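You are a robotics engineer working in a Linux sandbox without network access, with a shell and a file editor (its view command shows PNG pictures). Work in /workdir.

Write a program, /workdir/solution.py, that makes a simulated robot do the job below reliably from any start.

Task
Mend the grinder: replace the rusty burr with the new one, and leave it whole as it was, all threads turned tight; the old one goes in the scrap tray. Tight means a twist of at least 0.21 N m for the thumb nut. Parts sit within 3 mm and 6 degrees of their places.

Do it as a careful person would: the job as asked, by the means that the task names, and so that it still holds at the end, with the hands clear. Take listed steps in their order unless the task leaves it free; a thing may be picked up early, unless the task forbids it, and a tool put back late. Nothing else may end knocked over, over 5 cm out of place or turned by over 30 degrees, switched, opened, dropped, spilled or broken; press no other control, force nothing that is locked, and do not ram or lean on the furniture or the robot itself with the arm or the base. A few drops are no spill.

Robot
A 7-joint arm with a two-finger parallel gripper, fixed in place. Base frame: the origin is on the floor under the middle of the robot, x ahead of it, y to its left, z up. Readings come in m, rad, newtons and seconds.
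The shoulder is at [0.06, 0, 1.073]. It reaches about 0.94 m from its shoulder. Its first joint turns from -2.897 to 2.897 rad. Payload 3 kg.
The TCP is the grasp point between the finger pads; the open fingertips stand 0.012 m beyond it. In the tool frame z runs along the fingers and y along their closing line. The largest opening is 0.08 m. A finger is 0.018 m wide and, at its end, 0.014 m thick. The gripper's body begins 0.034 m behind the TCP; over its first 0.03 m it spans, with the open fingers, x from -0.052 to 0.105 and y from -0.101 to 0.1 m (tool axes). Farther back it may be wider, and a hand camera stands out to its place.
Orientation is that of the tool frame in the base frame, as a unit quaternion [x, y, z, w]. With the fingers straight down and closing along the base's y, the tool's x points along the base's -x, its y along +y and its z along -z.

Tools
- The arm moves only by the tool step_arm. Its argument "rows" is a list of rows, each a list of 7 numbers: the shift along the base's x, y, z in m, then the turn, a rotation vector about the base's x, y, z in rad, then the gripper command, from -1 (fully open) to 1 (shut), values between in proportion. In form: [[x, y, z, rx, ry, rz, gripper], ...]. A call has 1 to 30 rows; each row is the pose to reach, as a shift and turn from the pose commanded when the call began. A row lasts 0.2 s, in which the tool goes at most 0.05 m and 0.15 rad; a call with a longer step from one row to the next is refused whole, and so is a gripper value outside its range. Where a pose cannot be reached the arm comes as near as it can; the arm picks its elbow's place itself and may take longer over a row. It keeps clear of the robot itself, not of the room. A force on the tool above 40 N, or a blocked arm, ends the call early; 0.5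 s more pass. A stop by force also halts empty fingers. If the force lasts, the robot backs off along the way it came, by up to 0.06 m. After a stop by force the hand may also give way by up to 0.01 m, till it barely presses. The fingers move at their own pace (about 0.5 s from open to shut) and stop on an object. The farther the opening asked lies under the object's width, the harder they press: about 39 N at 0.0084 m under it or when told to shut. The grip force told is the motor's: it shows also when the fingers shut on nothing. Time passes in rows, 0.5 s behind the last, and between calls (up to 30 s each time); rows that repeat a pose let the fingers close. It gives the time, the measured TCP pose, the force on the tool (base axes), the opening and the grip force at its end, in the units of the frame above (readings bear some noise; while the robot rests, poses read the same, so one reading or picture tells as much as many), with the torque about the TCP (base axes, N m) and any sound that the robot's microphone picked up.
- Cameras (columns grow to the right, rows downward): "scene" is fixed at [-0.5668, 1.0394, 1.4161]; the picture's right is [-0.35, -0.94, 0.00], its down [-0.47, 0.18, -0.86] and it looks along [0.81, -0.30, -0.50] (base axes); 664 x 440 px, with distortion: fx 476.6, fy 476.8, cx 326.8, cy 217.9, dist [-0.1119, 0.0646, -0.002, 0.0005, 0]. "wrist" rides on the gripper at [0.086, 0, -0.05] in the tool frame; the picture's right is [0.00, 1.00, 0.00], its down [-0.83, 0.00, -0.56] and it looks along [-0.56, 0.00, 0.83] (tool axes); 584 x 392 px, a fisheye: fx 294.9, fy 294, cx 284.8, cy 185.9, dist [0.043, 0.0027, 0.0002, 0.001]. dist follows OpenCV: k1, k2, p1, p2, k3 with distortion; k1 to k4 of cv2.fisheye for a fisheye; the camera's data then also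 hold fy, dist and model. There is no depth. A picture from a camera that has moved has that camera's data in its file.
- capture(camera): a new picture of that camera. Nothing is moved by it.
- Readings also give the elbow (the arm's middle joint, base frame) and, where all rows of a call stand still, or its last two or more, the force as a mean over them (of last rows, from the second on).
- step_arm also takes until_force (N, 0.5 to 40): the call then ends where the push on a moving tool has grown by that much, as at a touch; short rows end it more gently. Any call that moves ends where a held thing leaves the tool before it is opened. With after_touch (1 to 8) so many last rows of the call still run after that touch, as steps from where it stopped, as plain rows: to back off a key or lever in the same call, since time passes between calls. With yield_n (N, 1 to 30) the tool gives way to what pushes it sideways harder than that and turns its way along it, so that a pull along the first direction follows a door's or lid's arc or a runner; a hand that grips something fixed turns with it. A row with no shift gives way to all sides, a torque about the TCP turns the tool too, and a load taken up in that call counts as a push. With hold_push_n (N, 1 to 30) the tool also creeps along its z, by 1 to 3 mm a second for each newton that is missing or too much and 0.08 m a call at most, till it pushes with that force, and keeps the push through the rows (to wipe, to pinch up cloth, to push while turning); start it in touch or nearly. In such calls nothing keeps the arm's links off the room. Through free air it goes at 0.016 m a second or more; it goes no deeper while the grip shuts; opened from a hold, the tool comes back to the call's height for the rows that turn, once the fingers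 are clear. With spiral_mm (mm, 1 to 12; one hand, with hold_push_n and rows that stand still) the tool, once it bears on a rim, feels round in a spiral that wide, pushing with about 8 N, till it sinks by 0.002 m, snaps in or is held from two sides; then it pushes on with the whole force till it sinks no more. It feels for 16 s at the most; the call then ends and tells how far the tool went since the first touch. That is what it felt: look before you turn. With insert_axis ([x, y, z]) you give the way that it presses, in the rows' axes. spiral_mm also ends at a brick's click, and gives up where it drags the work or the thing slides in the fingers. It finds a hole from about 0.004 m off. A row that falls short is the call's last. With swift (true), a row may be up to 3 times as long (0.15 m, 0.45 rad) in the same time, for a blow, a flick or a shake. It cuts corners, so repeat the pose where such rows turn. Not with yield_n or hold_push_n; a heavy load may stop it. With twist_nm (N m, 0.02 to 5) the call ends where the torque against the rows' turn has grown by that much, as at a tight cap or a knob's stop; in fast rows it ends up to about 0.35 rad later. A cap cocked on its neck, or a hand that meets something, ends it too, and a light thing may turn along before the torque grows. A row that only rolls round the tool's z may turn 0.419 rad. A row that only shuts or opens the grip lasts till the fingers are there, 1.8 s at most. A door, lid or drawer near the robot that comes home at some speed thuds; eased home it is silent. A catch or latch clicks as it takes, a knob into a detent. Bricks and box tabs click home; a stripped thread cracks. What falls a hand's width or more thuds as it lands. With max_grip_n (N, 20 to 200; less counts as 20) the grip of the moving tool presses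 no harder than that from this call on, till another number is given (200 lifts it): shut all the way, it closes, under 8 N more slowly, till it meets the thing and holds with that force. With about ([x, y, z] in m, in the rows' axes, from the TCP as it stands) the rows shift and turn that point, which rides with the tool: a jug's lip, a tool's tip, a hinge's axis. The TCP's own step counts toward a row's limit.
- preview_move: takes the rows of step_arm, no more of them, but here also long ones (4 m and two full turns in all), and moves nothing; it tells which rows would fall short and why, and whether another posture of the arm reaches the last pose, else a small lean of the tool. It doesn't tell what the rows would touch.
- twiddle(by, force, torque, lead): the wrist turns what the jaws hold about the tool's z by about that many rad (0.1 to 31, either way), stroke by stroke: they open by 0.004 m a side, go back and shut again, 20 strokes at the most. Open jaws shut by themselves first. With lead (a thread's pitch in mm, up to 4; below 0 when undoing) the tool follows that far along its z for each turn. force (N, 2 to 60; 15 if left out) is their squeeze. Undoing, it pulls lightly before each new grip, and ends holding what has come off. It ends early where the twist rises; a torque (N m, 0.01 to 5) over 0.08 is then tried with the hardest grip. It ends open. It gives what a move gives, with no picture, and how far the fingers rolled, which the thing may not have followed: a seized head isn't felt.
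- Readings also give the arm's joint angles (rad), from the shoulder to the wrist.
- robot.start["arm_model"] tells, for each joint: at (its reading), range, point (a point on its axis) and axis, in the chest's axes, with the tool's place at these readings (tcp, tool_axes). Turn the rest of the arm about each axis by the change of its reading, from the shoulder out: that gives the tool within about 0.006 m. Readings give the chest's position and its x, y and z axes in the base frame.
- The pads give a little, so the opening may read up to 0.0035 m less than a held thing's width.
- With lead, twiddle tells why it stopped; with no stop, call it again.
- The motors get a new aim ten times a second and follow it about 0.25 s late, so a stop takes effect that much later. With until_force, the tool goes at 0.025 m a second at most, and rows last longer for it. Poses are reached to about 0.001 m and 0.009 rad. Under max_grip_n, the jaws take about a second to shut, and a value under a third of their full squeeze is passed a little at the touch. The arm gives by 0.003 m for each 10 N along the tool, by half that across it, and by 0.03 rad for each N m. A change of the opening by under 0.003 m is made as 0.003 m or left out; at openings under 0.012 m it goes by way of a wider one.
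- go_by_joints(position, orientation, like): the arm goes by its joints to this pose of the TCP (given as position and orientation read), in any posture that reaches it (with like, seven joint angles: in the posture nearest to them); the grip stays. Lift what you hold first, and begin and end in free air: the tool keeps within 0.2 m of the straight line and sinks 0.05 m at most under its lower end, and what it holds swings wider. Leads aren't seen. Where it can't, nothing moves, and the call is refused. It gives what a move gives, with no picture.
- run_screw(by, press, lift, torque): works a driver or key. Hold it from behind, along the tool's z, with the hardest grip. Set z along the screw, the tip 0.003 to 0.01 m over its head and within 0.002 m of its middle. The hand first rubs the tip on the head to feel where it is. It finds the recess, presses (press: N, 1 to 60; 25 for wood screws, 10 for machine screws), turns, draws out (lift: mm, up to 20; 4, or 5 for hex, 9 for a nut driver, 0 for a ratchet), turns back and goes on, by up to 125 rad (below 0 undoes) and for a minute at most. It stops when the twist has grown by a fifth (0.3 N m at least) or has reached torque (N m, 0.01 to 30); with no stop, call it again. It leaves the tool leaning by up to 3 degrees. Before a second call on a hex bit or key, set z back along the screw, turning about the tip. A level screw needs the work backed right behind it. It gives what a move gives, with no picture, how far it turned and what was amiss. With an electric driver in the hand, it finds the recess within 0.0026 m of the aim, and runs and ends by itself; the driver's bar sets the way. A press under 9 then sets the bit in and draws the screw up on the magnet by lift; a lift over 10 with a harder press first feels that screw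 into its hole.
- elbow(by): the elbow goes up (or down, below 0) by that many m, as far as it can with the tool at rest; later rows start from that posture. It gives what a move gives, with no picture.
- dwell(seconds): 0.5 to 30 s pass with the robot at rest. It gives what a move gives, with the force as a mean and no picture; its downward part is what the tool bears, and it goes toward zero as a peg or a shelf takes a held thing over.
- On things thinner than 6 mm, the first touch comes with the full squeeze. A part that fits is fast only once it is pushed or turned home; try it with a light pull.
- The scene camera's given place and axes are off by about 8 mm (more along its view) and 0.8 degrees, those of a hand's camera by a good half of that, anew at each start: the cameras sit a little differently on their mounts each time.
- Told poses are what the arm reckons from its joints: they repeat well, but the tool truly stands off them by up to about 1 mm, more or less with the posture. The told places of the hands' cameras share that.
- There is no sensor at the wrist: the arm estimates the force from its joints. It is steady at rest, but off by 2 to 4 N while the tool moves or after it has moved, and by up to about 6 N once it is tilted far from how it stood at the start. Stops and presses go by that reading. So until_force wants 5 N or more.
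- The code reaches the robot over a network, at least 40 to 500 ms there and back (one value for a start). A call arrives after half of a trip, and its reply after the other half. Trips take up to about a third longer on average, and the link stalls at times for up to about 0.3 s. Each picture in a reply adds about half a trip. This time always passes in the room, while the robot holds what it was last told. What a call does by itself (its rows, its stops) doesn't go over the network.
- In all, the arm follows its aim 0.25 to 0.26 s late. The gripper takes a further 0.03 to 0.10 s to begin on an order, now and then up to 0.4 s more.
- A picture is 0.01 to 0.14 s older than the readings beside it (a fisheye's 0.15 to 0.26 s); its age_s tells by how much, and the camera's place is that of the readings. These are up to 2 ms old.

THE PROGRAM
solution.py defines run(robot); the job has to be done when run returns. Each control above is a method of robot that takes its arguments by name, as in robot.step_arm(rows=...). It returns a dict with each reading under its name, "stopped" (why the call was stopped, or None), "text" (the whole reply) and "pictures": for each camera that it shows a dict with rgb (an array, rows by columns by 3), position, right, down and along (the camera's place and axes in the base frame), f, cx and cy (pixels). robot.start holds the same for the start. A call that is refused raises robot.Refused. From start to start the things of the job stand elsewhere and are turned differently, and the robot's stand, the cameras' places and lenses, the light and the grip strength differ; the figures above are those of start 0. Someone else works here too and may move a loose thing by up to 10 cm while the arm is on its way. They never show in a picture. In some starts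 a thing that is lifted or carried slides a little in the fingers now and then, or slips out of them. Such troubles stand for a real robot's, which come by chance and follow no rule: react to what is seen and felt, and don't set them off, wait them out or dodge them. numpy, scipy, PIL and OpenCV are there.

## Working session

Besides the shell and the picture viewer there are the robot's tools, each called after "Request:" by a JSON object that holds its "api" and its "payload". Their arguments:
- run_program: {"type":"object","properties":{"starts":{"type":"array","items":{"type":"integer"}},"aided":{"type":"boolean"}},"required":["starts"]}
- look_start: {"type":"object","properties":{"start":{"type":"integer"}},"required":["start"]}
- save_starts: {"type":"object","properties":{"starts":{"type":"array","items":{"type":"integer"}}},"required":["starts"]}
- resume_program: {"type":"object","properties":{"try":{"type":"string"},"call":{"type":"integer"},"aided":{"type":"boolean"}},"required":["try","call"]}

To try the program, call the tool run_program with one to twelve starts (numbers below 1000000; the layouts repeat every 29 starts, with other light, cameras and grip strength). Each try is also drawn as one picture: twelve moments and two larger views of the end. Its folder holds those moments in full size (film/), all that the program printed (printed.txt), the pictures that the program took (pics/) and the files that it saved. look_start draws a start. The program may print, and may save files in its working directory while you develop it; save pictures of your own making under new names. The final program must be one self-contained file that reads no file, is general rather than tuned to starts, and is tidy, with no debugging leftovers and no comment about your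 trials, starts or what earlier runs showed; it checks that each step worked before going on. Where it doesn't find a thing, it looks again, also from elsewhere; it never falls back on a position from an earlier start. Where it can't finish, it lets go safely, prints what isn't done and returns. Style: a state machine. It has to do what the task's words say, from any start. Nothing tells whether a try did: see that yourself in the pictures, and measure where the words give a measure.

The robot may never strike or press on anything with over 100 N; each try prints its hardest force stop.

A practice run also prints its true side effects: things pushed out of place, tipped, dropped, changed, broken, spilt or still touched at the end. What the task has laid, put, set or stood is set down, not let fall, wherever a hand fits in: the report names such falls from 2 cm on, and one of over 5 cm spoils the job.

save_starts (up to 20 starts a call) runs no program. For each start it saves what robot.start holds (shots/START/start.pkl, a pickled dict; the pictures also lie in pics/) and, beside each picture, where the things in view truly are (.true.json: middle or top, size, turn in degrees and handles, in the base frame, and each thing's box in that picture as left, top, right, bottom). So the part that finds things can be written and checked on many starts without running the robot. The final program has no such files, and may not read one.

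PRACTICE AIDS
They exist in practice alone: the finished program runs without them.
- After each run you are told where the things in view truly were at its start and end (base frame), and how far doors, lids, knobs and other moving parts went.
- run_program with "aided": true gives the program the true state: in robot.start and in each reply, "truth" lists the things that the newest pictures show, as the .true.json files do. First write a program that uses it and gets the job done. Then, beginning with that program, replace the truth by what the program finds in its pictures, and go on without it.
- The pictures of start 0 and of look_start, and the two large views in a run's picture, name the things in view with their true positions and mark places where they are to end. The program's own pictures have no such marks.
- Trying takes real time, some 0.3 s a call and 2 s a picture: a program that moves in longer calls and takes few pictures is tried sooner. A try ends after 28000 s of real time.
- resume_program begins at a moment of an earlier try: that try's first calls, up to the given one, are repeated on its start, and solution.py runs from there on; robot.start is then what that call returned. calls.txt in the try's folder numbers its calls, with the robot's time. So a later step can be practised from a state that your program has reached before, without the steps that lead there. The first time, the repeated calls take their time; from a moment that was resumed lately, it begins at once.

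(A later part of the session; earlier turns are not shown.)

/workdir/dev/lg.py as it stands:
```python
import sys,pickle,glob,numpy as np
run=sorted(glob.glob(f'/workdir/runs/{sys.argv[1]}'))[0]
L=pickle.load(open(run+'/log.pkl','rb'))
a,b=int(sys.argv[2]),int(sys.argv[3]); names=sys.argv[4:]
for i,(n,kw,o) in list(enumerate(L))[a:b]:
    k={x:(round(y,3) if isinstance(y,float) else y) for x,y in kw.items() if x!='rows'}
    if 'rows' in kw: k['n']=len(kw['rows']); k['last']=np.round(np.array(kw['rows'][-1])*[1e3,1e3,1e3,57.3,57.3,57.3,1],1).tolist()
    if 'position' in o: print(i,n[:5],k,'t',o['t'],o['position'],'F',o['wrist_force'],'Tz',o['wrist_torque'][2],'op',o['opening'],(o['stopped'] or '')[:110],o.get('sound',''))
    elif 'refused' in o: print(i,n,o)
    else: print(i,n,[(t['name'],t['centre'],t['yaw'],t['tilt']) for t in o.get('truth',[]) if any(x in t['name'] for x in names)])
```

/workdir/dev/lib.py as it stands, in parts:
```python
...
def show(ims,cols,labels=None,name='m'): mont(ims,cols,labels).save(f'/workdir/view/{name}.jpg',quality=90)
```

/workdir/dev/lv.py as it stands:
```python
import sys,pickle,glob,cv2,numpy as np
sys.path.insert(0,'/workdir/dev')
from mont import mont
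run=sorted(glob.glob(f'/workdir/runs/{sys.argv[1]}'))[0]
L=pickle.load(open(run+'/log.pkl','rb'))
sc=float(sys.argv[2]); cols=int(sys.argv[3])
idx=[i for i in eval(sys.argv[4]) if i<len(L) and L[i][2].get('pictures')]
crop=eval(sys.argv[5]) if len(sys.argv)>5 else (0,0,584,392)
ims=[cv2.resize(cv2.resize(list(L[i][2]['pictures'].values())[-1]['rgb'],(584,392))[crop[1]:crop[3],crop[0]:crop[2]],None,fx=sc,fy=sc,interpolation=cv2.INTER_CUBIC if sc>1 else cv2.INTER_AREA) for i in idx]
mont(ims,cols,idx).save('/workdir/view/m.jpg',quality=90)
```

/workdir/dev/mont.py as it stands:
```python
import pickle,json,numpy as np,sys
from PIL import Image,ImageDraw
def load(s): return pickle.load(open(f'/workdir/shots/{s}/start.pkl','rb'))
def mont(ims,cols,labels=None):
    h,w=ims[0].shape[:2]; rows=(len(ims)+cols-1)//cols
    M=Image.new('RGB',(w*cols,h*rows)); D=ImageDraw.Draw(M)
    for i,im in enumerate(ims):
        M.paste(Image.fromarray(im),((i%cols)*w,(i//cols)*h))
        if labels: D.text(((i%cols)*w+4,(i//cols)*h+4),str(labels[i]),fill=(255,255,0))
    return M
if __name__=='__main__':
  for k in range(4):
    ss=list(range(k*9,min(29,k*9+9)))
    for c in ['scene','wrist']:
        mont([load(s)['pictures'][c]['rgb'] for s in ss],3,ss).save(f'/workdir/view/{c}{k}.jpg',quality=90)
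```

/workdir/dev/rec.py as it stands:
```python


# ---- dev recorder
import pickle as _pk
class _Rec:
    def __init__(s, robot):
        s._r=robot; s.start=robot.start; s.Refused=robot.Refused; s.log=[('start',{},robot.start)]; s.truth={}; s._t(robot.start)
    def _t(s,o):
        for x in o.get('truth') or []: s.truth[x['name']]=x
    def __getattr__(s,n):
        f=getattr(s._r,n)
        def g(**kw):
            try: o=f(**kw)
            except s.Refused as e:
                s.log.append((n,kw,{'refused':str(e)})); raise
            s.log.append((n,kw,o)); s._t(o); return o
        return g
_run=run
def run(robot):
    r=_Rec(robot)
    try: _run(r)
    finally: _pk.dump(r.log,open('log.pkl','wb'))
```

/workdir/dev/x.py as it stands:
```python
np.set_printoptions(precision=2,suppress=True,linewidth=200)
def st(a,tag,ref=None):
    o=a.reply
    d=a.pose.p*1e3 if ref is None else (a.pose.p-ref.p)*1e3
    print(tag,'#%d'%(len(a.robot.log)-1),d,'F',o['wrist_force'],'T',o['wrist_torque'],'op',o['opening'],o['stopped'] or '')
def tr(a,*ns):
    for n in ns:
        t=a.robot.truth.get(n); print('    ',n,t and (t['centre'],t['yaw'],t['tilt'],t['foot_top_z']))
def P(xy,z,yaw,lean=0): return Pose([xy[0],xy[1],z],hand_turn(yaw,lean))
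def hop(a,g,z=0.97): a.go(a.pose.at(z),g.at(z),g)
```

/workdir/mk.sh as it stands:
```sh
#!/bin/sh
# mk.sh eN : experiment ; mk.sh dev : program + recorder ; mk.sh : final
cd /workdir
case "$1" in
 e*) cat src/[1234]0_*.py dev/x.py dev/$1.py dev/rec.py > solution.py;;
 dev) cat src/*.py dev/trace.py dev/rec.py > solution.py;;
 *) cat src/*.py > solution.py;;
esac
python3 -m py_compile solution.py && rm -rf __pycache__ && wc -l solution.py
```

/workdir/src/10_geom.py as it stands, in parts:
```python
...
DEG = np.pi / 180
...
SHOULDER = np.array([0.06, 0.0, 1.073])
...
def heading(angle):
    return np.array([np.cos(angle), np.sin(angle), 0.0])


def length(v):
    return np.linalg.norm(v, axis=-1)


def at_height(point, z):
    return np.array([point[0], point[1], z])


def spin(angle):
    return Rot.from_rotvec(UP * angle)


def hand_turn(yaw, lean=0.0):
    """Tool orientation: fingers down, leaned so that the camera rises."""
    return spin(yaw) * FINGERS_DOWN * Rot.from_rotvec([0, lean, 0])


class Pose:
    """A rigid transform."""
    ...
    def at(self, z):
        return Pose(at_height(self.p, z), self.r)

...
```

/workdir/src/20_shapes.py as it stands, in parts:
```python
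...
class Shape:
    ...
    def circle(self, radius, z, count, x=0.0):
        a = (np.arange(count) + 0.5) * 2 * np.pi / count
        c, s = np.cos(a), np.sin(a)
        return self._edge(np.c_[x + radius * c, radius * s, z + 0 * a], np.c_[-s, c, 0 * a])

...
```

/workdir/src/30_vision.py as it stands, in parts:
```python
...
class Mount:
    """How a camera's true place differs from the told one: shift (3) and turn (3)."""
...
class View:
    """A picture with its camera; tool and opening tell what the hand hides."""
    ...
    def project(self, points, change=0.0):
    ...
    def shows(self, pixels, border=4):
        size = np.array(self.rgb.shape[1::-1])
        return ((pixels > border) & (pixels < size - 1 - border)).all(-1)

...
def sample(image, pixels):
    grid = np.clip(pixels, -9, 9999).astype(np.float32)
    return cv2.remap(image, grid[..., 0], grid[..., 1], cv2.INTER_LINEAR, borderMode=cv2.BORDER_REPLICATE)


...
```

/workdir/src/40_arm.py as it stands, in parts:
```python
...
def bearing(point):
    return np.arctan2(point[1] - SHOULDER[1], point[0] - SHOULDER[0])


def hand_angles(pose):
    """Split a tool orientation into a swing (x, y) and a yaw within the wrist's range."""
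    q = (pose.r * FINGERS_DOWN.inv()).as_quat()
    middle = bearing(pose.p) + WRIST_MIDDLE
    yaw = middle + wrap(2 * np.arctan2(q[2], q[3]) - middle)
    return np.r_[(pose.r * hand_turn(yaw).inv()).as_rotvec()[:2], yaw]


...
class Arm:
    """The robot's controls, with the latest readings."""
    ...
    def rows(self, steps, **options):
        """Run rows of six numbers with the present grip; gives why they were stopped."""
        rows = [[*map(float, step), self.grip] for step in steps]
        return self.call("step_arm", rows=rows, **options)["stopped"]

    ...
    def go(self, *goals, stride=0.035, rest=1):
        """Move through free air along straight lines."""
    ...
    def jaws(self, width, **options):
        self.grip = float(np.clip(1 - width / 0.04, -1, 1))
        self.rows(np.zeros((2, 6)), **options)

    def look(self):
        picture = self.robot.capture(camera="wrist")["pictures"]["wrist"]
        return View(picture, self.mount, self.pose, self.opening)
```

Request:
{"api": "resume_program", "payload": {"try": "018_start17", "call": 181, "aided": true}}

```text
start 17: the program ran to its end; ended at 698 s after 36 calls; force stops 0; side effects: mill nut is still touched; picture: runs/019_start17/film.png
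truly, at the start (base frame, m): hand grinder body middle [0.305, 0.615, 0.81], turned -31.0 degrees; new burr middle [0.521, 0.561, 0.743], turned -139.0 degrees; ring burr middle [0.305, 0.615, 0.82], turned -31.0 degrees; bean hopper middle [0.305, 0.615, 0.852], turned -31.0 degrees; grinder crank middle [0.342, 0.593, 0.895], turned -31.0 degrees; thumb nut middle [0.305, 0.615, 0.898], turned -31.0 degrees; rusty burr middle [0.305, 0.615, 0.819], turned -31.0 degrees; mill scrap top [0.224, 0.783, 0.724], turned -54.0 degrees
truly, at the end (base frame, m): hand grinder body middle [0.305, 0.614, 0.81], turned -31.0 degrees; new burr middle [0.305, 0.615, 0.819], turned -121.0 degrees; ring burr middle [0.305, 0.615, 0.82], turned -31.0 degrees; bean hopper middle [0.305, 0.614, 0.852], turned -30.0 degrees; grinder crank middle [0.34, 0.589, 0.895], turned -36.0 degrees; thumb nut middle [0.305, 0.614, 0.898], turned -7.0 degrees; rusty burr middle [0.161, 0.481, 0.735], turned -18.0 degrees; mill scrap top [0.224, 0.783, 0.724], turned -54.0 degrees; scrap tray middle [0.224, 0.783, 0.734], turned -54.0 degrees; grinder parts board middle [0.583, 0.481, 0.73], turned -60.0 degrees
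touch #2 [304.6 615.3 913.7] yaw 114.2 Fz 1.3 Tz 0.06 0.0269 39.9 [9.0, -31.0, -31.0] 0.9 stopped in row 13: the force on the tool changed b 
sp #4 [305.7 613.8 908.5] yaw 114.1 Fz 2.0 Tz 0.06 0.0269 39.9 [9.0, -31.0, -31.0] 0.895 stopped in row 2: it sank and bears again, or is h 
tw 12.6 #6 [305.2 614.7 906.6] yaw 114.2 Fz 0.7 Tz 0.0 0.042 0.1 [9.0, -31.0, -31.0] 0.893  
tw 12.6 #8 [305.3 614.4 904.1] yaw 113.9 Fz 1.5 Tz 0.03 0.042 0.0 [9.0, -31.0, -31.0] 0.891  
tw 12.6 #10 [306.1 614.5 902.4] yaw 113.9 Fz 1.3 Tz 0.16 0.042 0.1 [9.0, -36.0, -31.0] 0.889  
tw 0.0 #12 [305.3 613.6 902.3] yaw 103.0 Fz 0.6 Tz 0.12 0.042 0.0 [-2.0, -36.0, -31.0] 0.889 the twist at the wrist rose to the torque asked fo 
open #14 [305.3 613.6 902.3] yaw 102.9 Fz 0.6 Tz 0.12 0.042 0.1 [-2.0, -36.0, -31.0] 0.889  
shut #16 [305.2 613.6 902.3] yaw 102.9 Fz 0.6 Tz 0.15 0.0269 43.6 [-2.0, -36.0, -31.0] 0.889  
r #18 [305.2 613.6 902.3] yaw 102.8 Fz 1.5 Tz 0.32 0.0269 44.6 [-2.0, -36.0, -31.0] 0.889  
r #20 [305.2 613.6 902.3] yaw 102.3 Fz 0.8 Tz 0.37 0.0269 44.2 [-3.0, -36.0, -31.0] 0.889  
r #22 [305.2 613.7 902.3] yaw 101.6 Fz 0.7 Tz 0.35 0.0269 44.1 [-3.0, -36.0, -31.0] 0.889  
r #24 [305.2 613.7 902.3] yaw 100.9 Fz 0.2 Tz 0.28 0.0269 44.6 [-4.0, -36.0, -31.0] 0.889  
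r #26 [305.2 613.7 902.3] yaw 100.3 Fz 0.2 Tz 0.32 0.0266 44.3 [-4.0, -36.0, -31.0] 0.889  
r #28 [305.2 613.7 902.3] yaw 99.7 Fz 0.1 Tz 0.37 0.0266 44.5 [-5.0, -36.0, -31.0] 0.889  
r #30 [305.2 613.6 902.3] yaw 98.9 Fz 0.2 Tz 0.3 0.0266 43.9 [-5.0, -36.0, -31.0] 0.889  
r #32 [305.2 613.6 902.3] yaw 98.3 Fz 0.6 Tz 0.33 0.0266 44.1 [-6.0, -36.0, -31.0] 0.889  
r #34 [305.2 613.7 902.3] yaw 97.5 Fz 1.9 Tz 0.54 0.0269 43.5 [-6.0, -36.0, -31.0] 0.889  
r #36 [305.2 613.7 902.3] yaw 96.9 Fz 2.0 Tz 0.57 0.0269 44.3 [-7.0, -36.0, -31.0] 0.889
```

```bash
cd /workdir && cat > dev/e14.py <<'E'
def run(robot):
    a=Arm(robot); a.grip=-0.05
    def y(t): 
        a.look(); T=robot.truth; print(t,'yaw %.1f'%(hand_angles(a.pose)[2]/DEG),'Tz',a.reply['wrist_torque'][2],[T[n]['yaw'] for n in('thumb nut','grinder crank','hand grinder body')],(a.reply['stopped'] or '')[:30],a.reply.get('heard',''))
    n=a.pose; G=np.array([.3052,.6145,0]); gy=-31*DEG
    k=P(G+heading(gy+1*DEG)*.084,.906,gy+np.pi)
    a.go(n.at(.94)); a.jaws(.055); a.go(k.at(.94)); a.go(k,stride=.005)
    for w in (.04,.036,.032,.028): a.jaws(w); y('k %s'%a.force)
    a.jaws(.045); a.go(k.at(.94),n.at(.94)); a.go(n,stride=.005); y('back')
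    a.jaws(0); y('shut')
    for k in range(30):
        a.rows([[0,0,0,0,0,-0.025]]); y('r')
E
./mk.sh e14
```

```text
540 solution.py
```

Request:
{"api": "resume_program", "payload": {"try": "019_start17", "call": 194, "aided": true}}

```text
start 17: the program ran to its end; ended at 745 s after 78 calls; force stops 0; side effects: mill nut is still touched; picture: runs/020_start17/film.png
truly, at the start (base frame, m): hand grinder body middle [0.305, 0.615, 0.81], turned -31.0 degrees; new burr middle [0.521, 0.561, 0.743], turned -139.0 degrees; ring burr middle [0.305, 0.615, 0.82], turned -31.0 degrees; bean hopper middle [0.305, 0.615, 0.852], turned -31.0 degrees; grinder crank middle [0.342, 0.593, 0.895], turned -31.0 degrees; thumb nut middle [0.305, 0.615, 0.898], turned -31.0 degrees; rusty burr middle [0.305, 0.615, 0.819], turned -31.0 degrees; mill scrap top [0.224, 0.783, 0.724], turned -54.0 degrees
truly, at the end (base frame, m): hand grinder body middle [0.307, 0.614, 0.81], turned -30.0 degrees; new burr middle [0.307, 0.614, 0.819], turned -120.0 degrees; ring burr middle [0.307, 0.614, 0.82], turned -30.0 degrees; bean hopper middle [0.307, 0.614, 0.852], turned -29.0 degrees; grinder crank middle [0.343, 0.59, 0.895], turned -34.0 degrees; thumb nut middle [0.307, 0.614, 0.898], turned -12.0 degrees; rusty burr middle [0.161, 0.481, 0.735], turned -18.0 degrees; mill scrap top [0.224, 0.783, 0.724], turned -54.0 degrees; scrap tray middle [0.224, 0.783, 0.734], turned -54.0 degrees; grinder parts board middle [0.583, 0.481, 0.73], turned -60.0 degrees
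k [-0.8 -1.7  2. ] yaw 149.3 Tz 0.02 [-2.0, -35.0, -31.0]  
k [ 0.1 -2.1  1.9] yaw 149.1 Tz 0.05 [-2.0, -35.0, -31.0]  
k [ 0.1 -2.4  2.2] yaw 149.1 Tz 0.14 [-1.0, -34.0, -30.0]  
k [ 0.3 -2.4  2. ] yaw 149.3 Tz 0.12 [0.0, -33.0, -29.0]  
back yaw 103.1 Tz 0.09 [0.0, -33.0, -29.0]  
shut yaw 103.1 Tz 0.17 [0.0, -33.0, -29.0]  
r yaw 102.2 Tz 0.44 [-1.0, -33.0, -29.0]  
r yaw 100.8 Tz 0.5 [-2.0, -33.0, -30.0]  
r yaw 99.1 Tz 0.47 [-4.0, -33.0, -30.0]  
r yaw 97.9 Tz 0.46 [-5.0, -34.0, -30.0]  
r yaw 96.3 Tz 0.5 [-7.0, -34.0, -30.0]  
r yaw 95.2 Tz 0.6 [-8.0, -34.0, -30.0]  
r yaw 93.6 Tz 0.6 [-9.0, -34.0, -30.0]  
r yaw 92.4 Tz 0.63 [-10.0, -34.0, -30.0]  
r yaw 91.0 Tz 0.75 [-10.0, -34.0, -30.0]  
r yaw 89.6 Tz 0.53 [-11.0, -34.0, -30.0]  
r yaw 87.8 Tz 0.49 [-11.0, -34.0, -30.0]  
r yaw 86.4 Tz 0.47 [-11.0, -34.0, -30.0]  
r yaw 85.1 Tz 0.52 [-11.0, -34.0, -30.0]  
r yaw 83.7 Tz 0.37 [-12.0, -34.0, -30.0]  
r yaw 82.0 Tz 0.3 [-12.0, -34.0, -30.0]  
r yaw 80.7 Tz 0.4 [-12.0, -34.0, -30.0]  
r yaw 79.1 Tz 0.34 [-12.0, -34.0, -30.0]  
r yaw 77.5 Tz 0.28 [-12.0, -34.0, -30.0]  
r yaw 76.1 Tz 0.25 [-12.0, -34.0, -30.0]  
r yaw 74.6 Tz 0.29 [-12.0, -34.0, -30.0]  
r yaw 73.1 Tz 0.26 [-12.0, -34.0, -30.0]  
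r yaw 71.5 Tz 0.22 [-12.0, -34.0, -30.0]  
r yaw 70.2 Tz 0.25 [-12.0, -34.0, -30.0]  
r yaw 68.7 Tz 0.16 [-12.0, -34.0, -30.0]  
r yaw 67.2 Tz 0.02 [-12.0, -34.0, -30.0]  
r yaw 65.7 Tz 0.09 [-12.0, -34.0, -30.0]  
r yaw 64.5 Tz 0.21 [-12.0, -34.0, -30.0]  
r yaw 63.3 Tz 0.34 [-12.0, -34.0, -30.0]  
r yaw 62.3 Tz 0.46 [-12.0, -34.0, -30.0]  
r yaw 60.9 Tz 0.65 [-12.0, -34.0, -30.0]
```

```bash
cd /workdir && cat > dev/e15.py <<'E'
def run(robot):
    a=Arm(robot); a.grip=-0.05
    def y(t): 
        a.look(); T=robot.truth; print(t,'yaw %.1f'%(hand_angles(a.pose)[2]/DEG),'Tz',a.reply['wrist_torque'][2],[T[n]['yaw'] for n in('thumb nut','grinder crank','bean hopper','hand grinder body')],T['grinder crank']['tilt'],(a.reply['stopped'] or '')[:30],a.reply.get('heard',''))
    a.jaws(0); y('shut')
    for d in [-3,-3,2,2,2,2,2,4,4,8,8,15,15,15,-15,-15,-15,-8,-8,-4,-4,-2,-2,-2,-2]:
        a.rows([[0,0,0,0,0,d*DEG/2],[0,0,0,0,0,d*DEG]]); y('r')
E
./mk.sh e15
```

```text
535 solution.py
```

Request:
{"api": "resume_program", "payload": {"try": "019_start17", "call": 194, "aided": true}}

```text
start 17: the program ran to its end; ended at 722 s after 52 calls; force stops 0; side effects: mill nut is still touched; picture: runs/021_start17/film.png
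truly, at the start (base frame, m): hand grinder body middle [0.305, 0.615, 0.81], turned -31.0 degrees; new burr middle [0.521, 0.561, 0.743], turned -139.0 degrees; ring burr middle [0.305, 0.615, 0.82], turned -31.0 degrees; bean hopper middle [0.305, 0.615, 0.852], turned -31.0 degrees; grinder crank middle [0.342, 0.593, 0.895], turned -31.0 degrees; thumb nut middle [0.305, 0.615, 0.898], turned -31.0 degrees; rusty burr middle [0.305, 0.615, 0.819], turned -31.0 degrees; mill scrap top [0.224, 0.783, 0.724], turned -54.0 degrees
truly, at the end (base frame, m): hand grinder body middle [0.305, 0.614, 0.81], turned -31.0 degrees; new burr middle [0.305, 0.615, 0.819], turned -121.0 degrees; ring burr middle [0.305, 0.615, 0.82], turned -31.0 degrees; bean hopper middle [0.305, 0.614, 0.852], turned -30.0 degrees; grinder crank middle [0.34, 0.59, 0.895], turned -35.0 degrees; thumb nut middle [0.305, 0.614, 0.898], turned -5.0 degrees; rusty burr middle [0.161, 0.481, 0.735], turned -18.0 degrees; mill scrap top [0.224, 0.783, 0.724], turned -54.0 degrees; scrap tray middle [0.224, 0.783, 0.734], turned -54.0 degrees; grinder parts board middle [0.583, 0.481, 0.73], turned -60.0 degrees
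shut yaw 102.9 Tz 0.3 [-2.0, -36.0, -30.0, -31.0] 0  
r yaw 100.6 Tz 0.46 [-4.0, -36.0, -30.0, -31.0] 0  
r yaw 97.7 Tz 0.6 [-7.0, -36.0, -30.0, -31.0] 0  
r yaw 98.2 Tz -0.22 [-7.0, -36.0, -30.0, -31.0] 0  
r yaw 100.3 Tz -0.31 [-5.0, -36.0, -30.0, -31.0] 0  
r yaw 102.3 Tz -0.09 [-3.0, -36.0, -30.0, -31.0] 0  
r yaw 104.4 Tz -0.18 [-1.0, -35.0, -30.0, -31.0] 0  
r yaw 106.4 Tz -0.07 [0.0, -35.0, -30.0, -31.0] 0  
r yaw 110.5 Tz -0.08 [5.0, -35.0, -30.0, -31.0] 0  
r yaw 114.7 Tz -0.14 [9.0, -35.0, -30.0, -31.0] 0  
r yaw 122.9 Tz -0.05 [17.0, -35.0, -30.0, -31.0] 0  
r yaw 130.8 Tz 0.1 [25.0, -35.0, -30.0, -31.0] 0  
r yaw 146.0 Tz 0.09 [40.0, -35.0, -30.0, -31.0] 0  
r yaw 161.1 Tz -0.01 [55.0, -35.0, -30.0, -31.0] 0  
r yaw 176.2 Tz 0.05 [70.0, -35.0, -30.0, -31.0] 0  
r yaw 160.9 Tz 0.01 [55.0, -35.0, -30.0, -31.0] 0  
r yaw 146.3 Tz -0.06 [40.0, -35.0, -30.0, -31.0] 0  
r yaw 131.2 Tz 0.13 [25.0, -35.0, -30.0, -31.0] 0  
r yaw 123.2 Tz 0.17 [17.0, -35.0, -30.0, -31.0] 0  
r yaw 115.4 Tz 0.27 [10.0, -35.0, -30.0, -31.0] 0  
r yaw 111.3 Tz 0.35 [6.0, -35.0, -30.0, -31.0] 0  
r yaw 107.7 Tz 0.35 [2.0, -35.0, -30.0, -31.0] 0  
r yaw 105.6 Tz 0.44 [1.0, -35.0, -30.0, -31.0] 0  
r yaw 103.5 Tz 0.39 [-1.0, -35.0, -30.0, -31.0] 0  
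r yaw 101.7 Tz 0.38 [-3.0, -35.0, -30.0, -31.0] 0  
r yaw 99.7 Tz 0.45 [-5.0, -35.0, -30.0, -31.0] 0
```

```bash
cd /workdir
for r in 012 015 016 018; do cp runs/${r}_start17/log.pkl data/log$r.pkl; done; python3 dev/lv.py 012_start17 0.9 7 "range(0,130)" "(150,60,430,360)"
```

```text
(no output)
```

View /workdir/view/m.jpg

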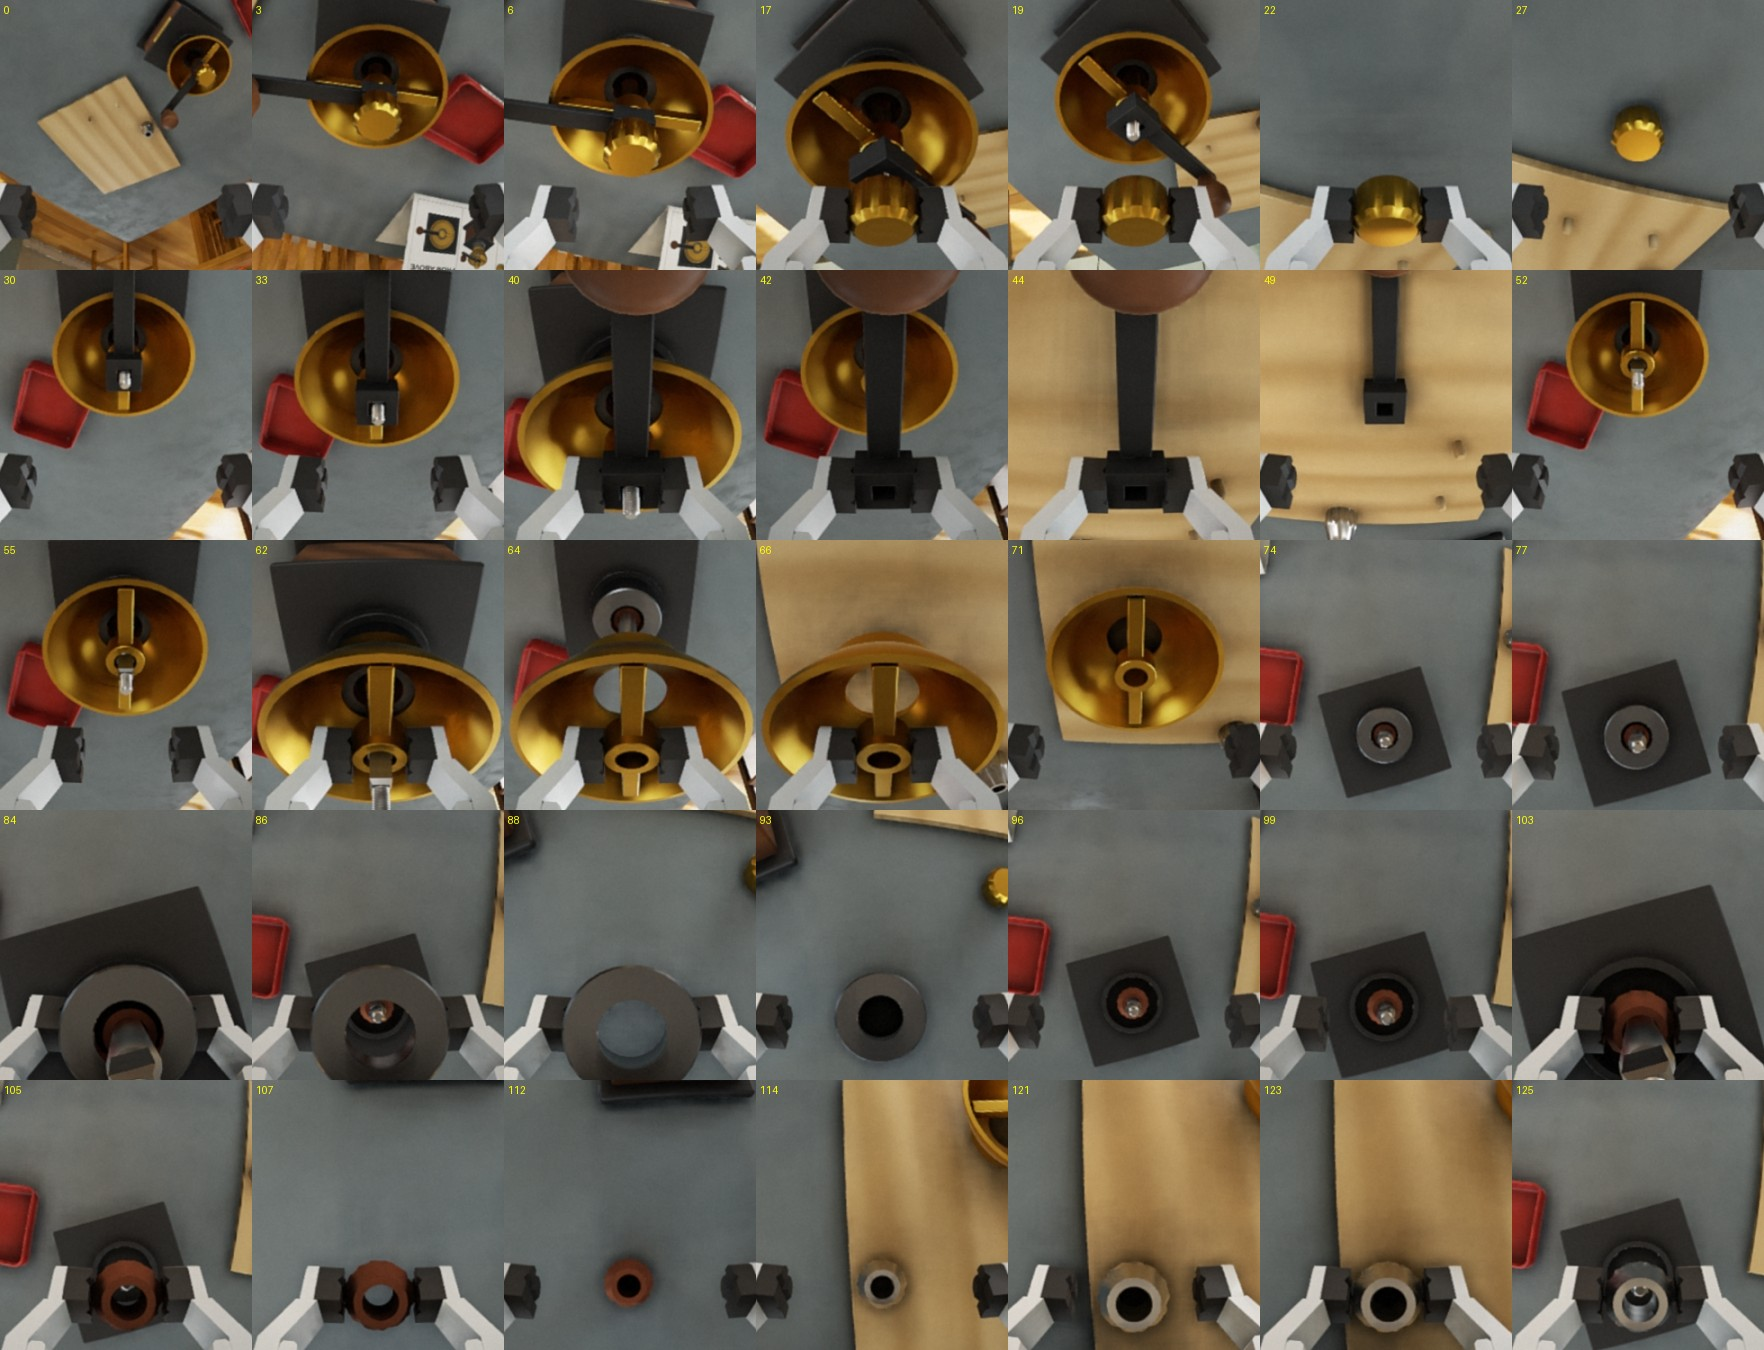

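```bash
cd /workdir && cat > dev/e16.py <<'E'
def run(robot):
    a=Arm(robot)
    B=np.arange(-20,101,30)*DEG
    if bearing(a.pose.p)>40*DEG: B=B[::-1]
    for b in B:
        a.go(Pose(at_height(SHOULDER+0.56*heading(b),1.13),hand_turn(b,0.3)),stride=.045,rest=2); a.look()
E
./mk.sh e16; df -h /workdir | tail -1
```

```text
534 solution.py
/dev/vda        252G  2.2G   80G   3% /
```

Request:
{"api": "run_program", "payload": {"starts": [29,32,34,37,38,39,41,43,45,54,56,57], "aided": true}}

```text
start 29: the program ran to its end; ended at 16 s after 10 calls; force stops 0; side effects: none; picture: runs/022_start29/film.png
truly, at the start (base frame, m): hand grinder body middle [0.402, 0.523, 0.81], turned -11.0 degrees; new burr middle [0.46, 0.409, 0.735], turned 167.0 degrees; ring burr middle [0.402, 0.523, 0.82], turned -11.0 degrees; bean hopper middle [0.402, 0.523, 0.852], turned -11.0 degrees; grinder crank middle [0.444, 0.515, 0.895], turned -11.0 degrees; thumb nut middle [0.402, 0.523, 0.898], turned -11.0 degrees; rusty burr middle [0.402, 0.523, 0.819], turned -11.0 degrees; mill scrap top [0.237, 0.693, 0.724], turned -72.0 degrees
truly, at the end (base frame, m): hand grinder body middle [0.402, 0.523, 0.81], turned -11.0 degrees; new burr middle [0.46, 0.409, 0.735], turned 167.0 degrees; ring burr middle [0.402, 0.523, 0.82], turned -11.0 degrees; bean hopper middle [0.402, 0.523, 0.852], turned -11.0 degrees; grinder crank middle [0.444, 0.515, 0.895], turned -11.0 degrees; thumb nut middle [0.402, 0.523, 0.898], turned -11.0 degrees; rusty burr middle [0.402, 0.523, 0.819], turned -11.0 degrees; mill scrap top [0.237, 0.693, 0.724], turned -72.0 degrees

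start 32: the program ran to its end; ended at 16 s after 10 calls; force stops 0; side effects: none; picture: runs/022_start32/film.png
truly, at the start (base frame, m): hand grinder body middle [0.387, 0.537, 0.81], turned -80.0 degrees; new burr middle [0.276, 0.44, 0.735], turned 42.0 degrees; ring burr middle [0.387, 0.537, 0.82], turned -80.0 degrees; bean hopper middle [0.387, 0.537, 0.852], turned -80.0 degrees; grinder crank middle [0.395, 0.494, 0.895], turned -80.0 degrees; thumb nut middle [0.387, 0.537, 0.898], turned -80.0 degrees; mill scrap top [0.24, 0.652, 0.724], turned -74.0 degrees
truly, at the end (base frame, m): hand grinder body middle [0.387, 0.537, 0.81], turned -80.0 degrees; new burr middle [0.276, 0.44, 0.735], turned 42.0 degrees; ring burr middle [0.387, 0.537, 0.82], turned -80.0 degrees; bean hopper middle [0.387, 0.537, 0.852], turned -80.0 degrees; grinder crank middle [0.395, 0.494, 0.895], turned -80.0 degrees; thumb nut middle [0.387, 0.537, 0.898], turned -80.0 degrees; mill scrap top [0.24, 0.652, 0.724], turned -74.0 degrees

start 34: the program ran to its end; ended at 18 s after 10 calls; force stops 0; side effects: none; picture: runs/022_start34/film.png
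truly, at the start (base frame, m): hand grinder body middle [0.325, 0.46, 0.81], turned -132.0 degrees; new burr middle [0.668, 0.337, 0.743], turned -74.0 degrees; ring burr middle [0.325, 0.46, 0.82], turned -132.0 degrees; bean hopper middle [0.325, 0.46, 0.852], turned -132.0 degrees; grinder crank middle [0.296, 0.428, 0.895], turned -132.0 degrees; thumb nut middle [0.325, 0.46, 0.898], turned -132.0 degrees; rusty burr middle [0.325, 0.46, 0.819], turned -132.0 degrees; mill scrap top [0.28, 0.711, 0.724], turned -22.0 degrees; scrap tray middle [0.28, 0.711, 0.734], turned -22.0 degrees
truly, at the end (base frame, m): hand grinder body middle [0.325, 0.46, 0.81], turned -132.0 degrees; new burr middle [0.668, 0.337, 0.743], turned -74.0 degrees; ring burr middle [0.325, 0.46, 0.82], turned -132.0 degrees; bean hopper middle [0.325, 0.46, 0.852], turned -132.0 degrees; grinder crank middle [0.296, 0.428, 0.895], turned -132.0 degrees; thumb nut middle [0.325, 0.46, 0.898], turned -132.0 degrees; mill scrap top [0.28, 0.711, 0.724], turned -22.0 degrees

start 37: the program ran to its end; ended at 16 s after 10 calls; force stops 0; side effects: none; picture: runs/022_start37/film.png
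truly, at the start (base frame, m): hand grinder body middle [0.65, 0.529, 0.81], turned -90.0 degrees; new burr middle [0.808, 0.145, 0.743], turned 178.0 degrees; ring burr middle [0.65, 0.529, 0.82], turned -90.0 degrees; bean hopper middle [0.65, 0.529, 0.852], turned -90.0 degrees; grinder crank middle [0.649, 0.486, 0.895], turned -90.0 degrees; thumb nut middle [0.65, 0.529, 0.898], turned -90.0 degrees; rusty burr middle [0.65, 0.529, 0.819], turned -90.0 degrees; mill scrap top [0.433, 0.44, 0.724], turned -31.0 degrees; scrap tray middle [0.433, 0.44, 0.734], turned -31.0 degrees
truly, at the end (base frame, m): hand grinder body middle [0.65, 0.529, 0.81], turned -90.0 degrees; new burr middle [0.808, 0.145, 0.743], turned 178.0 degrees; ring burr middle [0.65, 0.529, 0.82], turned -90.0 degrees; bean hopper middle [0.65, 0.529, 0.852], turned -90.0 degrees; grinder crank middle [0.649, 0.486, 0.895], turned -90.0 degrees; thumb nut middle [0.65, 0.529, 0.898], turned -90.0 degrees; rusty burr middle [0.65, 0.529, 0.819], turned -90.0 degrees; mill scrap top [0.433, 0.44, 0.724], turned -31.0 degrees

start 38: the program ran to its end; ended at 16 s after 10 calls; force stops 0; side effects: none; picture: runs/022_start38/film.png
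truly, at the start (base frame, m): hand grinder body middle [0.708, 0.041, 0.81], turned -46.0 degrees; new burr middle [0.54, -0.222, 0.739], turned 95.0 degrees; ring burr middle [0.708, 0.041, 0.82], turned -46.0 degrees; bean hopper middle [0.708, 0.041, 0.852], turned -46.0 degrees; grinder crank middle [0.738, 0.01, 0.895], turned -46.0 degrees; thumb nut middle [0.708, 0.041, 0.898], turned -46.0 degrees; mill scrap top [0.638, 0.247, 0.724], turned -87.0 degrees
truly, at the end (base frame, m): hand grinder body middle [0.708, 0.041, 0.81], turned -46.0 degrees; new burr middle [0.54, -0.222, 0.739], turned 95.0 degrees; ring burr middle [0.708, 0.041, 0.82], turned -46.0 degrees; bean hopper middle [0.708, 0.041, 0.852], turned -46.0 degrees; grinder crank middle [0.738, 0.01, 0.895], turned -46.0 degrees; thumb nut middle [0.708, 0.041, 0.898], turned -46.0 degrees; mill scrap top [0.638, 0.247, 0.724], turned -87.0 degrees

start 39: the program ran to its end; ended at 17 s after 10 calls; force stops 0; side effects: none; picture: runs/022_start39/film.png
truly, at the start (base frame, m): hand grinder body middle [0.387, 0.454, 0.81], turned -8.0 degrees; new burr middle [0.537, 0.333, 0.739], turned 70.0 degrees; ring burr middle [0.387, 0.454, 0.82], turned -8.0 degrees; bean hopper middle [0.387, 0.454, 0.852], turned -8.0 degrees; grinder crank middle [0.429, 0.448, 0.895], turned -8.0 degrees; thumb nut middle [0.387, 0.454, 0.898], turned -8.0 degrees; rusty burr middle [0.387, 0.454, 0.819], turned -8.0 degrees; mill scrap top [0.363, 0.675, 0.724], turned -83.0 degrees
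truly, at the end (base frame, m): hand grinder body middle [0.387, 0.454, 0.81], turned -8.0 degrees; new burr middle [0.537, 0.333, 0.739], turned 70.0 degrees; ring burr middle [0.387, 0.454, 0.82], turned -8.0 degrees; bean hopper middle [0.387, 0.454, 0.852], turned -8.0 degrees; grinder crank middle [0.429, 0.448, 0.895], turned -8.0 degrees; thumb nut middle [0.387, 0.454, 0.898], turned -8.0 degrees; rusty burr middle [0.387, 0.454, 0.819], turned -8.0 degrees; mill scrap top [0.363, 0.675, 0.724], turned -83.0 degrees

start 41: the program ran to its end; ended at 15 s after 10 calls; force stops 0; side effects: none; picture: runs/022_start41/film.png
truly, at the start (base frame, m): hand grinder body middle [0.518, 0.641, 0.81], turned -4.0 degrees; new burr middle [0.611, 0.387, 0.743], turned -101.0 degrees; ring burr middle [0.518, 0.641, 0.82], turned -4.0 degrees; bean hopper middle [0.518, 0.641, 0.852], turned -4.0 degrees; grinder crank middle [0.561, 0.638, 0.895], turned -4.0 degrees; thumb nut middle [0.518, 0.641, 0.898], turned -4.0 degrees; mill scrap top [0.312, 0.746, 0.724], turned -55.0 degrees
truly, at the end (base frame, m): hand grinder body middle [0.518, 0.641, 0.81], turned -4.0 degrees; new burr middle [0.611, 0.387, 0.743], turned -101.0 degrees; ring burr middle [0.518, 0.641, 0.82], turned -4.0 degrees; bean hopper middle [0.518, 0.641, 0.852], turned -4.0 degrees; grinder crank middle [0.561, 0.638, 0.895], turned -4.0 degrees; thumb nut middle [0.518, 0.641, 0.898], turned -4.0 degrees; mill scrap top [0.312, 0.746, 0.724], turned -55.0 degrees

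start 43: the program ran to its end; ended at 15 s after 10 calls; force stops 0; side effects: none; picture: runs/022_start43/film.png
truly, at the start (base frame, m): hand grinder body middle [0.368, 0.635, 0.81], turned -85.0 degrees; new burr middle [0.23, 0.508, 0.735], turned -67.0 degrees; ring burr middle [0.368, 0.635, 0.82], turned -85.0 degrees; bean hopper middle [0.368, 0.635, 0.852], turned -85.0 degrees; grinder crank middle [0.372, 0.593, 0.895], turned -85.0 degrees; thumb nut middle [0.368, 0.635, 0.898], turned -85.0 degrees; mill scrap top [0.19, 0.795, 0.724], turned -51.0 degrees
truly, at the end (base frame, m): hand grinder body middle [0.368, 0.635, 0.81], turned -85.0 degrees; new burr middle [0.23, 0.508, 0.735], turned -67.0 degrees; ring burr middle [0.368, 0.635, 0.82], turned -85.0 degrees; bean hopper middle [0.368, 0.635, 0.852], turned -85.0 degrees; grinder crank middle [0.372, 0.593, 0.895], turned -85.0 degrees; thumb nut middle [0.368, 0.635, 0.898], turned -85.0 degrees; mill scrap top [0.19, 0.795, 0.724], turned -51.0 degrees

start 45: the program ran to its end; ended at 16 s after 10 calls; force stops 0; side effects: none; picture: runs/022_start45/film.png
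truly, at the start (base frame, m): hand grinder body middle [0.548, 0.005, 0.81], turned -98.0 degrees; new burr middle [0.571, -0.215, 0.743], turned -34.0 degrees; ring burr middle [0.548, 0.005, 0.82], turned -98.0 degrees; bean hopper middle [0.548, 0.005, 0.852], turned -98.0 degrees; grinder crank middle [0.542, -0.038, 0.895], turned -98.0 degrees; thumb nut middle [0.548, 0.005, 0.898], turned -98.0 degrees; mill scrap top [0.625, 0.244, 0.724], turned -112.0 degrees; grinder parts board middle [0.625, -0.244, 0.73], turned -105.0 degrees
truly, at the end (base frame, m): hand grinder body middle [0.548, 0.005, 0.81], turned -98.0 degrees; new burr middle [0.571, -0.215, 0.743], turned -34.0 degrees; ring burr middle [0.548, 0.005, 0.82], turned -98.0 degrees; bean hopper middle [0.548, 0.005, 0.852], turned -98.0 degrees; grinder crank middle [0.542, -0.038, 0.895], turned -98.0 degrees; thumb nut middle [0.548, 0.005, 0.898], turned -98.0 degrees; mill scrap top [0.625, 0.244, 0.724], turned -112.0 degrees

start 54: the program ran to its end; ended at 15 s after 10 calls; force stops 0; side effects: none; picture: runs/022_start54/film.png
truly, at the start (base frame, m): hand grinder body middle [0.272, 0.659, 0.81], turned -37.0 degrees; new burr middle [0.13, 0.712, 0.735], turned 108.0 degrees; ring burr middle [0.272, 0.659, 0.82], turned -37.0 degrees; bean hopper middle [0.272, 0.659, 0.852], turned -37.0 degrees; grinder crank middle [0.306, 0.633, 0.895], turned -37.0 degrees; thumb nut middle [0.272, 0.659, 0.898], turned -37.0 degrees; mill scrap top [0.023, 0.775, 0.724], turned -39.0 degrees
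truly, at the end (base frame, m): hand grinder body middle [0.272, 0.659, 0.81], turned -37.0 degrees; new burr middle [0.13, 0.712, 0.735], turned 108.0 degrees; ring burr middle [0.272, 0.659, 0.82], turned -37.0 degrees; bean hopper middle [0.272, 0.659, 0.852], turned -37.0 degrees; grinder crank middle [0.306, 0.633, 0.895], turned -37.0 degrees; thumb nut middle [0.272, 0.659, 0.898], turned -37.0 degrees; mill scrap top [0.023, 0.775, 0.724], turned -39.0 degrees

start 56: the program ran to its end; ended at 15 s after 10 calls; force stops 0; side effects: none; picture: runs/022_start56/film.png
truly, at the start (base frame, m): hand grinder body middle [0.581, 0.153, 0.81], turned -63.0 degrees; new burr middle [0.775, 0.235, 0.735], turned 70.0 degrees; ring burr middle [0.581, 0.153, 0.82], turned -63.0 degrees; bean hopper middle [0.581, 0.153, 0.852], turned -63.0 degrees; grinder crank middle [0.6, 0.115, 0.895], turned -63.0 degrees; thumb nut middle [0.581, 0.153, 0.898], turned -63.0 degrees; rusty burr middle [0.581, 0.153, 0.819], turned -63.0 degrees; mill scrap top [0.608, 0.353, 0.724], turned -96.0 degrees
truly, at the end (base frame, m): hand grinder body middle [0.581, 0.153, 0.81], turned -63.0 degrees; new burr middle [0.775, 0.235, 0.735], turned 70.0 degrees; ring burr middle [0.581, 0.153, 0.82], turned -63.0 degrees; bean hopper middle [0.581, 0.153, 0.852], turned -63.0 degrees; grinder crank middle [0.6, 0.115, 0.895], turned -63.0 degrees; thumb nut middle [0.581, 0.153, 0.898], turned -63.0 degrees; mill scrap top [0.608, 0.353, 0.724], turned -96.0 degrees

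start 57: the program ran to its end; ended at 16 s after 10 calls; force stops 0; side effects: none; picture: runs/022_start57/film.png
truly, at the start (base frame, m): hand grinder body middle [0.352, 0.741, 0.81], turned 30.0 degrees; new burr middle [0.503, 0.579, 0.743], turned -155.0 degrees; ring burr middle [0.352, 0.741, 0.82], turned 30.0 degrees; bean hopper middle [0.352, 0.741, 0.852], turned 30.0 degrees; grinder crank middle [0.389, 0.763, 0.895], turned 30.0 degrees; thumb nut middle [0.352, 0.741, 0.898], turned 30.0 degrees; rusty burr middle [0.352, 0.741, 0.819], turned 30.0 degrees; mill scrap top [0.082, 0.762, 0.724], turned -63.0 degrees
truly, at the end (base frame, m): hand grinder body middle [0.352, 0.741, 0.81], turned 30.0 degrees; new burr middle [0.503, 0.579, 0.743], turned -155.0 degrees; ring burr middle [0.352, 0.741, 0.82], turned 30.0 degrees; bean hopper middle [0.352, 0.741, 0.852], turned 30.0 degrees; grinder crank middle [0.389, 0.763, 0.895], turned 30.0 degrees; thumb nut middle [0.352, 0.741, 0.898], turned 30.0 degrees; rusty burr middle [0.352, 0.741, 0.819], turned 30.0 degrees; mill scrap top [0.082, 0.762, 0.724], turned -63.0 degrees
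```

```bash
cd /workdir && for d in runs/022_*; do cp $d/log.pkl data/sur_${d##*start}.pkl; done; cat >> dev/lib.py <<'E'
def loadlog(f,mount=None):
    if not f.endswith('.pkl'): f=sorted(glob.glob(f'/workdir/runs/{f}'))[0]+'/log.pkl'
    L=pickle.load(open(f,'rb')); mount=mount or Mount(); V={}; T={}; last=None
    for i,(n,kw,o) in enumerate(L):
        if 'position' in o: last=o
        for x in o.get('truth') or []: T[x['name']]=x
        p=(o.get('pictures') or {}).get('wrist')
        if p:
            v=View(p,mount,Pose(last['position'],Rot.from_quat(last['orientation'])),last['opening']); v.truth=dict(T); V[i]=v
    return V,mount,T
def tpose(t,h): return Pose([*t['centre'][:2],t['centre'][2]-h/2],spin(t['yaw']*DEG))
E
cat > /tmp/a.py <<'E'
import sys; sys.path.insert(0,'/workdir/dev')
from lib import *
ims=[];Ls=[]
xs=np.arange(-.5,1.2,.004); ys=np.arange(-.7,1.3,.004)
Pts=np.stack([*np.meshgrid(xs,ys),np.full((len(ys),len(xs)),.72)],-1)
for f in sorted(glob.glob('/workdir/data/sur_*.pkl')):
    V,m,T=loadlog(f); best=np.full(Pts.shape[:2],1e9); im=np.zeros(Pts.shape,np.uint8)
    for v in V.values():
        px=v.project(Pts); d=length((px-[292,150])*[1,1.]); ok=v.shows(px)&((px[...,1]<255)|((abs(px[...,0]-285)<95)&(px[...,1]<370)))&(d<best)
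        im[ok]=sample(v.rgb,px)[ok]; best[ok]=d[ok]
    for r in (.4,.78): cv2.circle(im,(140,175),int(r/.004),(255,255,255),1)
    ims.append(im[::-1].copy()); Ls.append(f[-6:-4])
show(ims,4,Ls)
E
python3 /tmp/a.py
```

```text
(no output)
```

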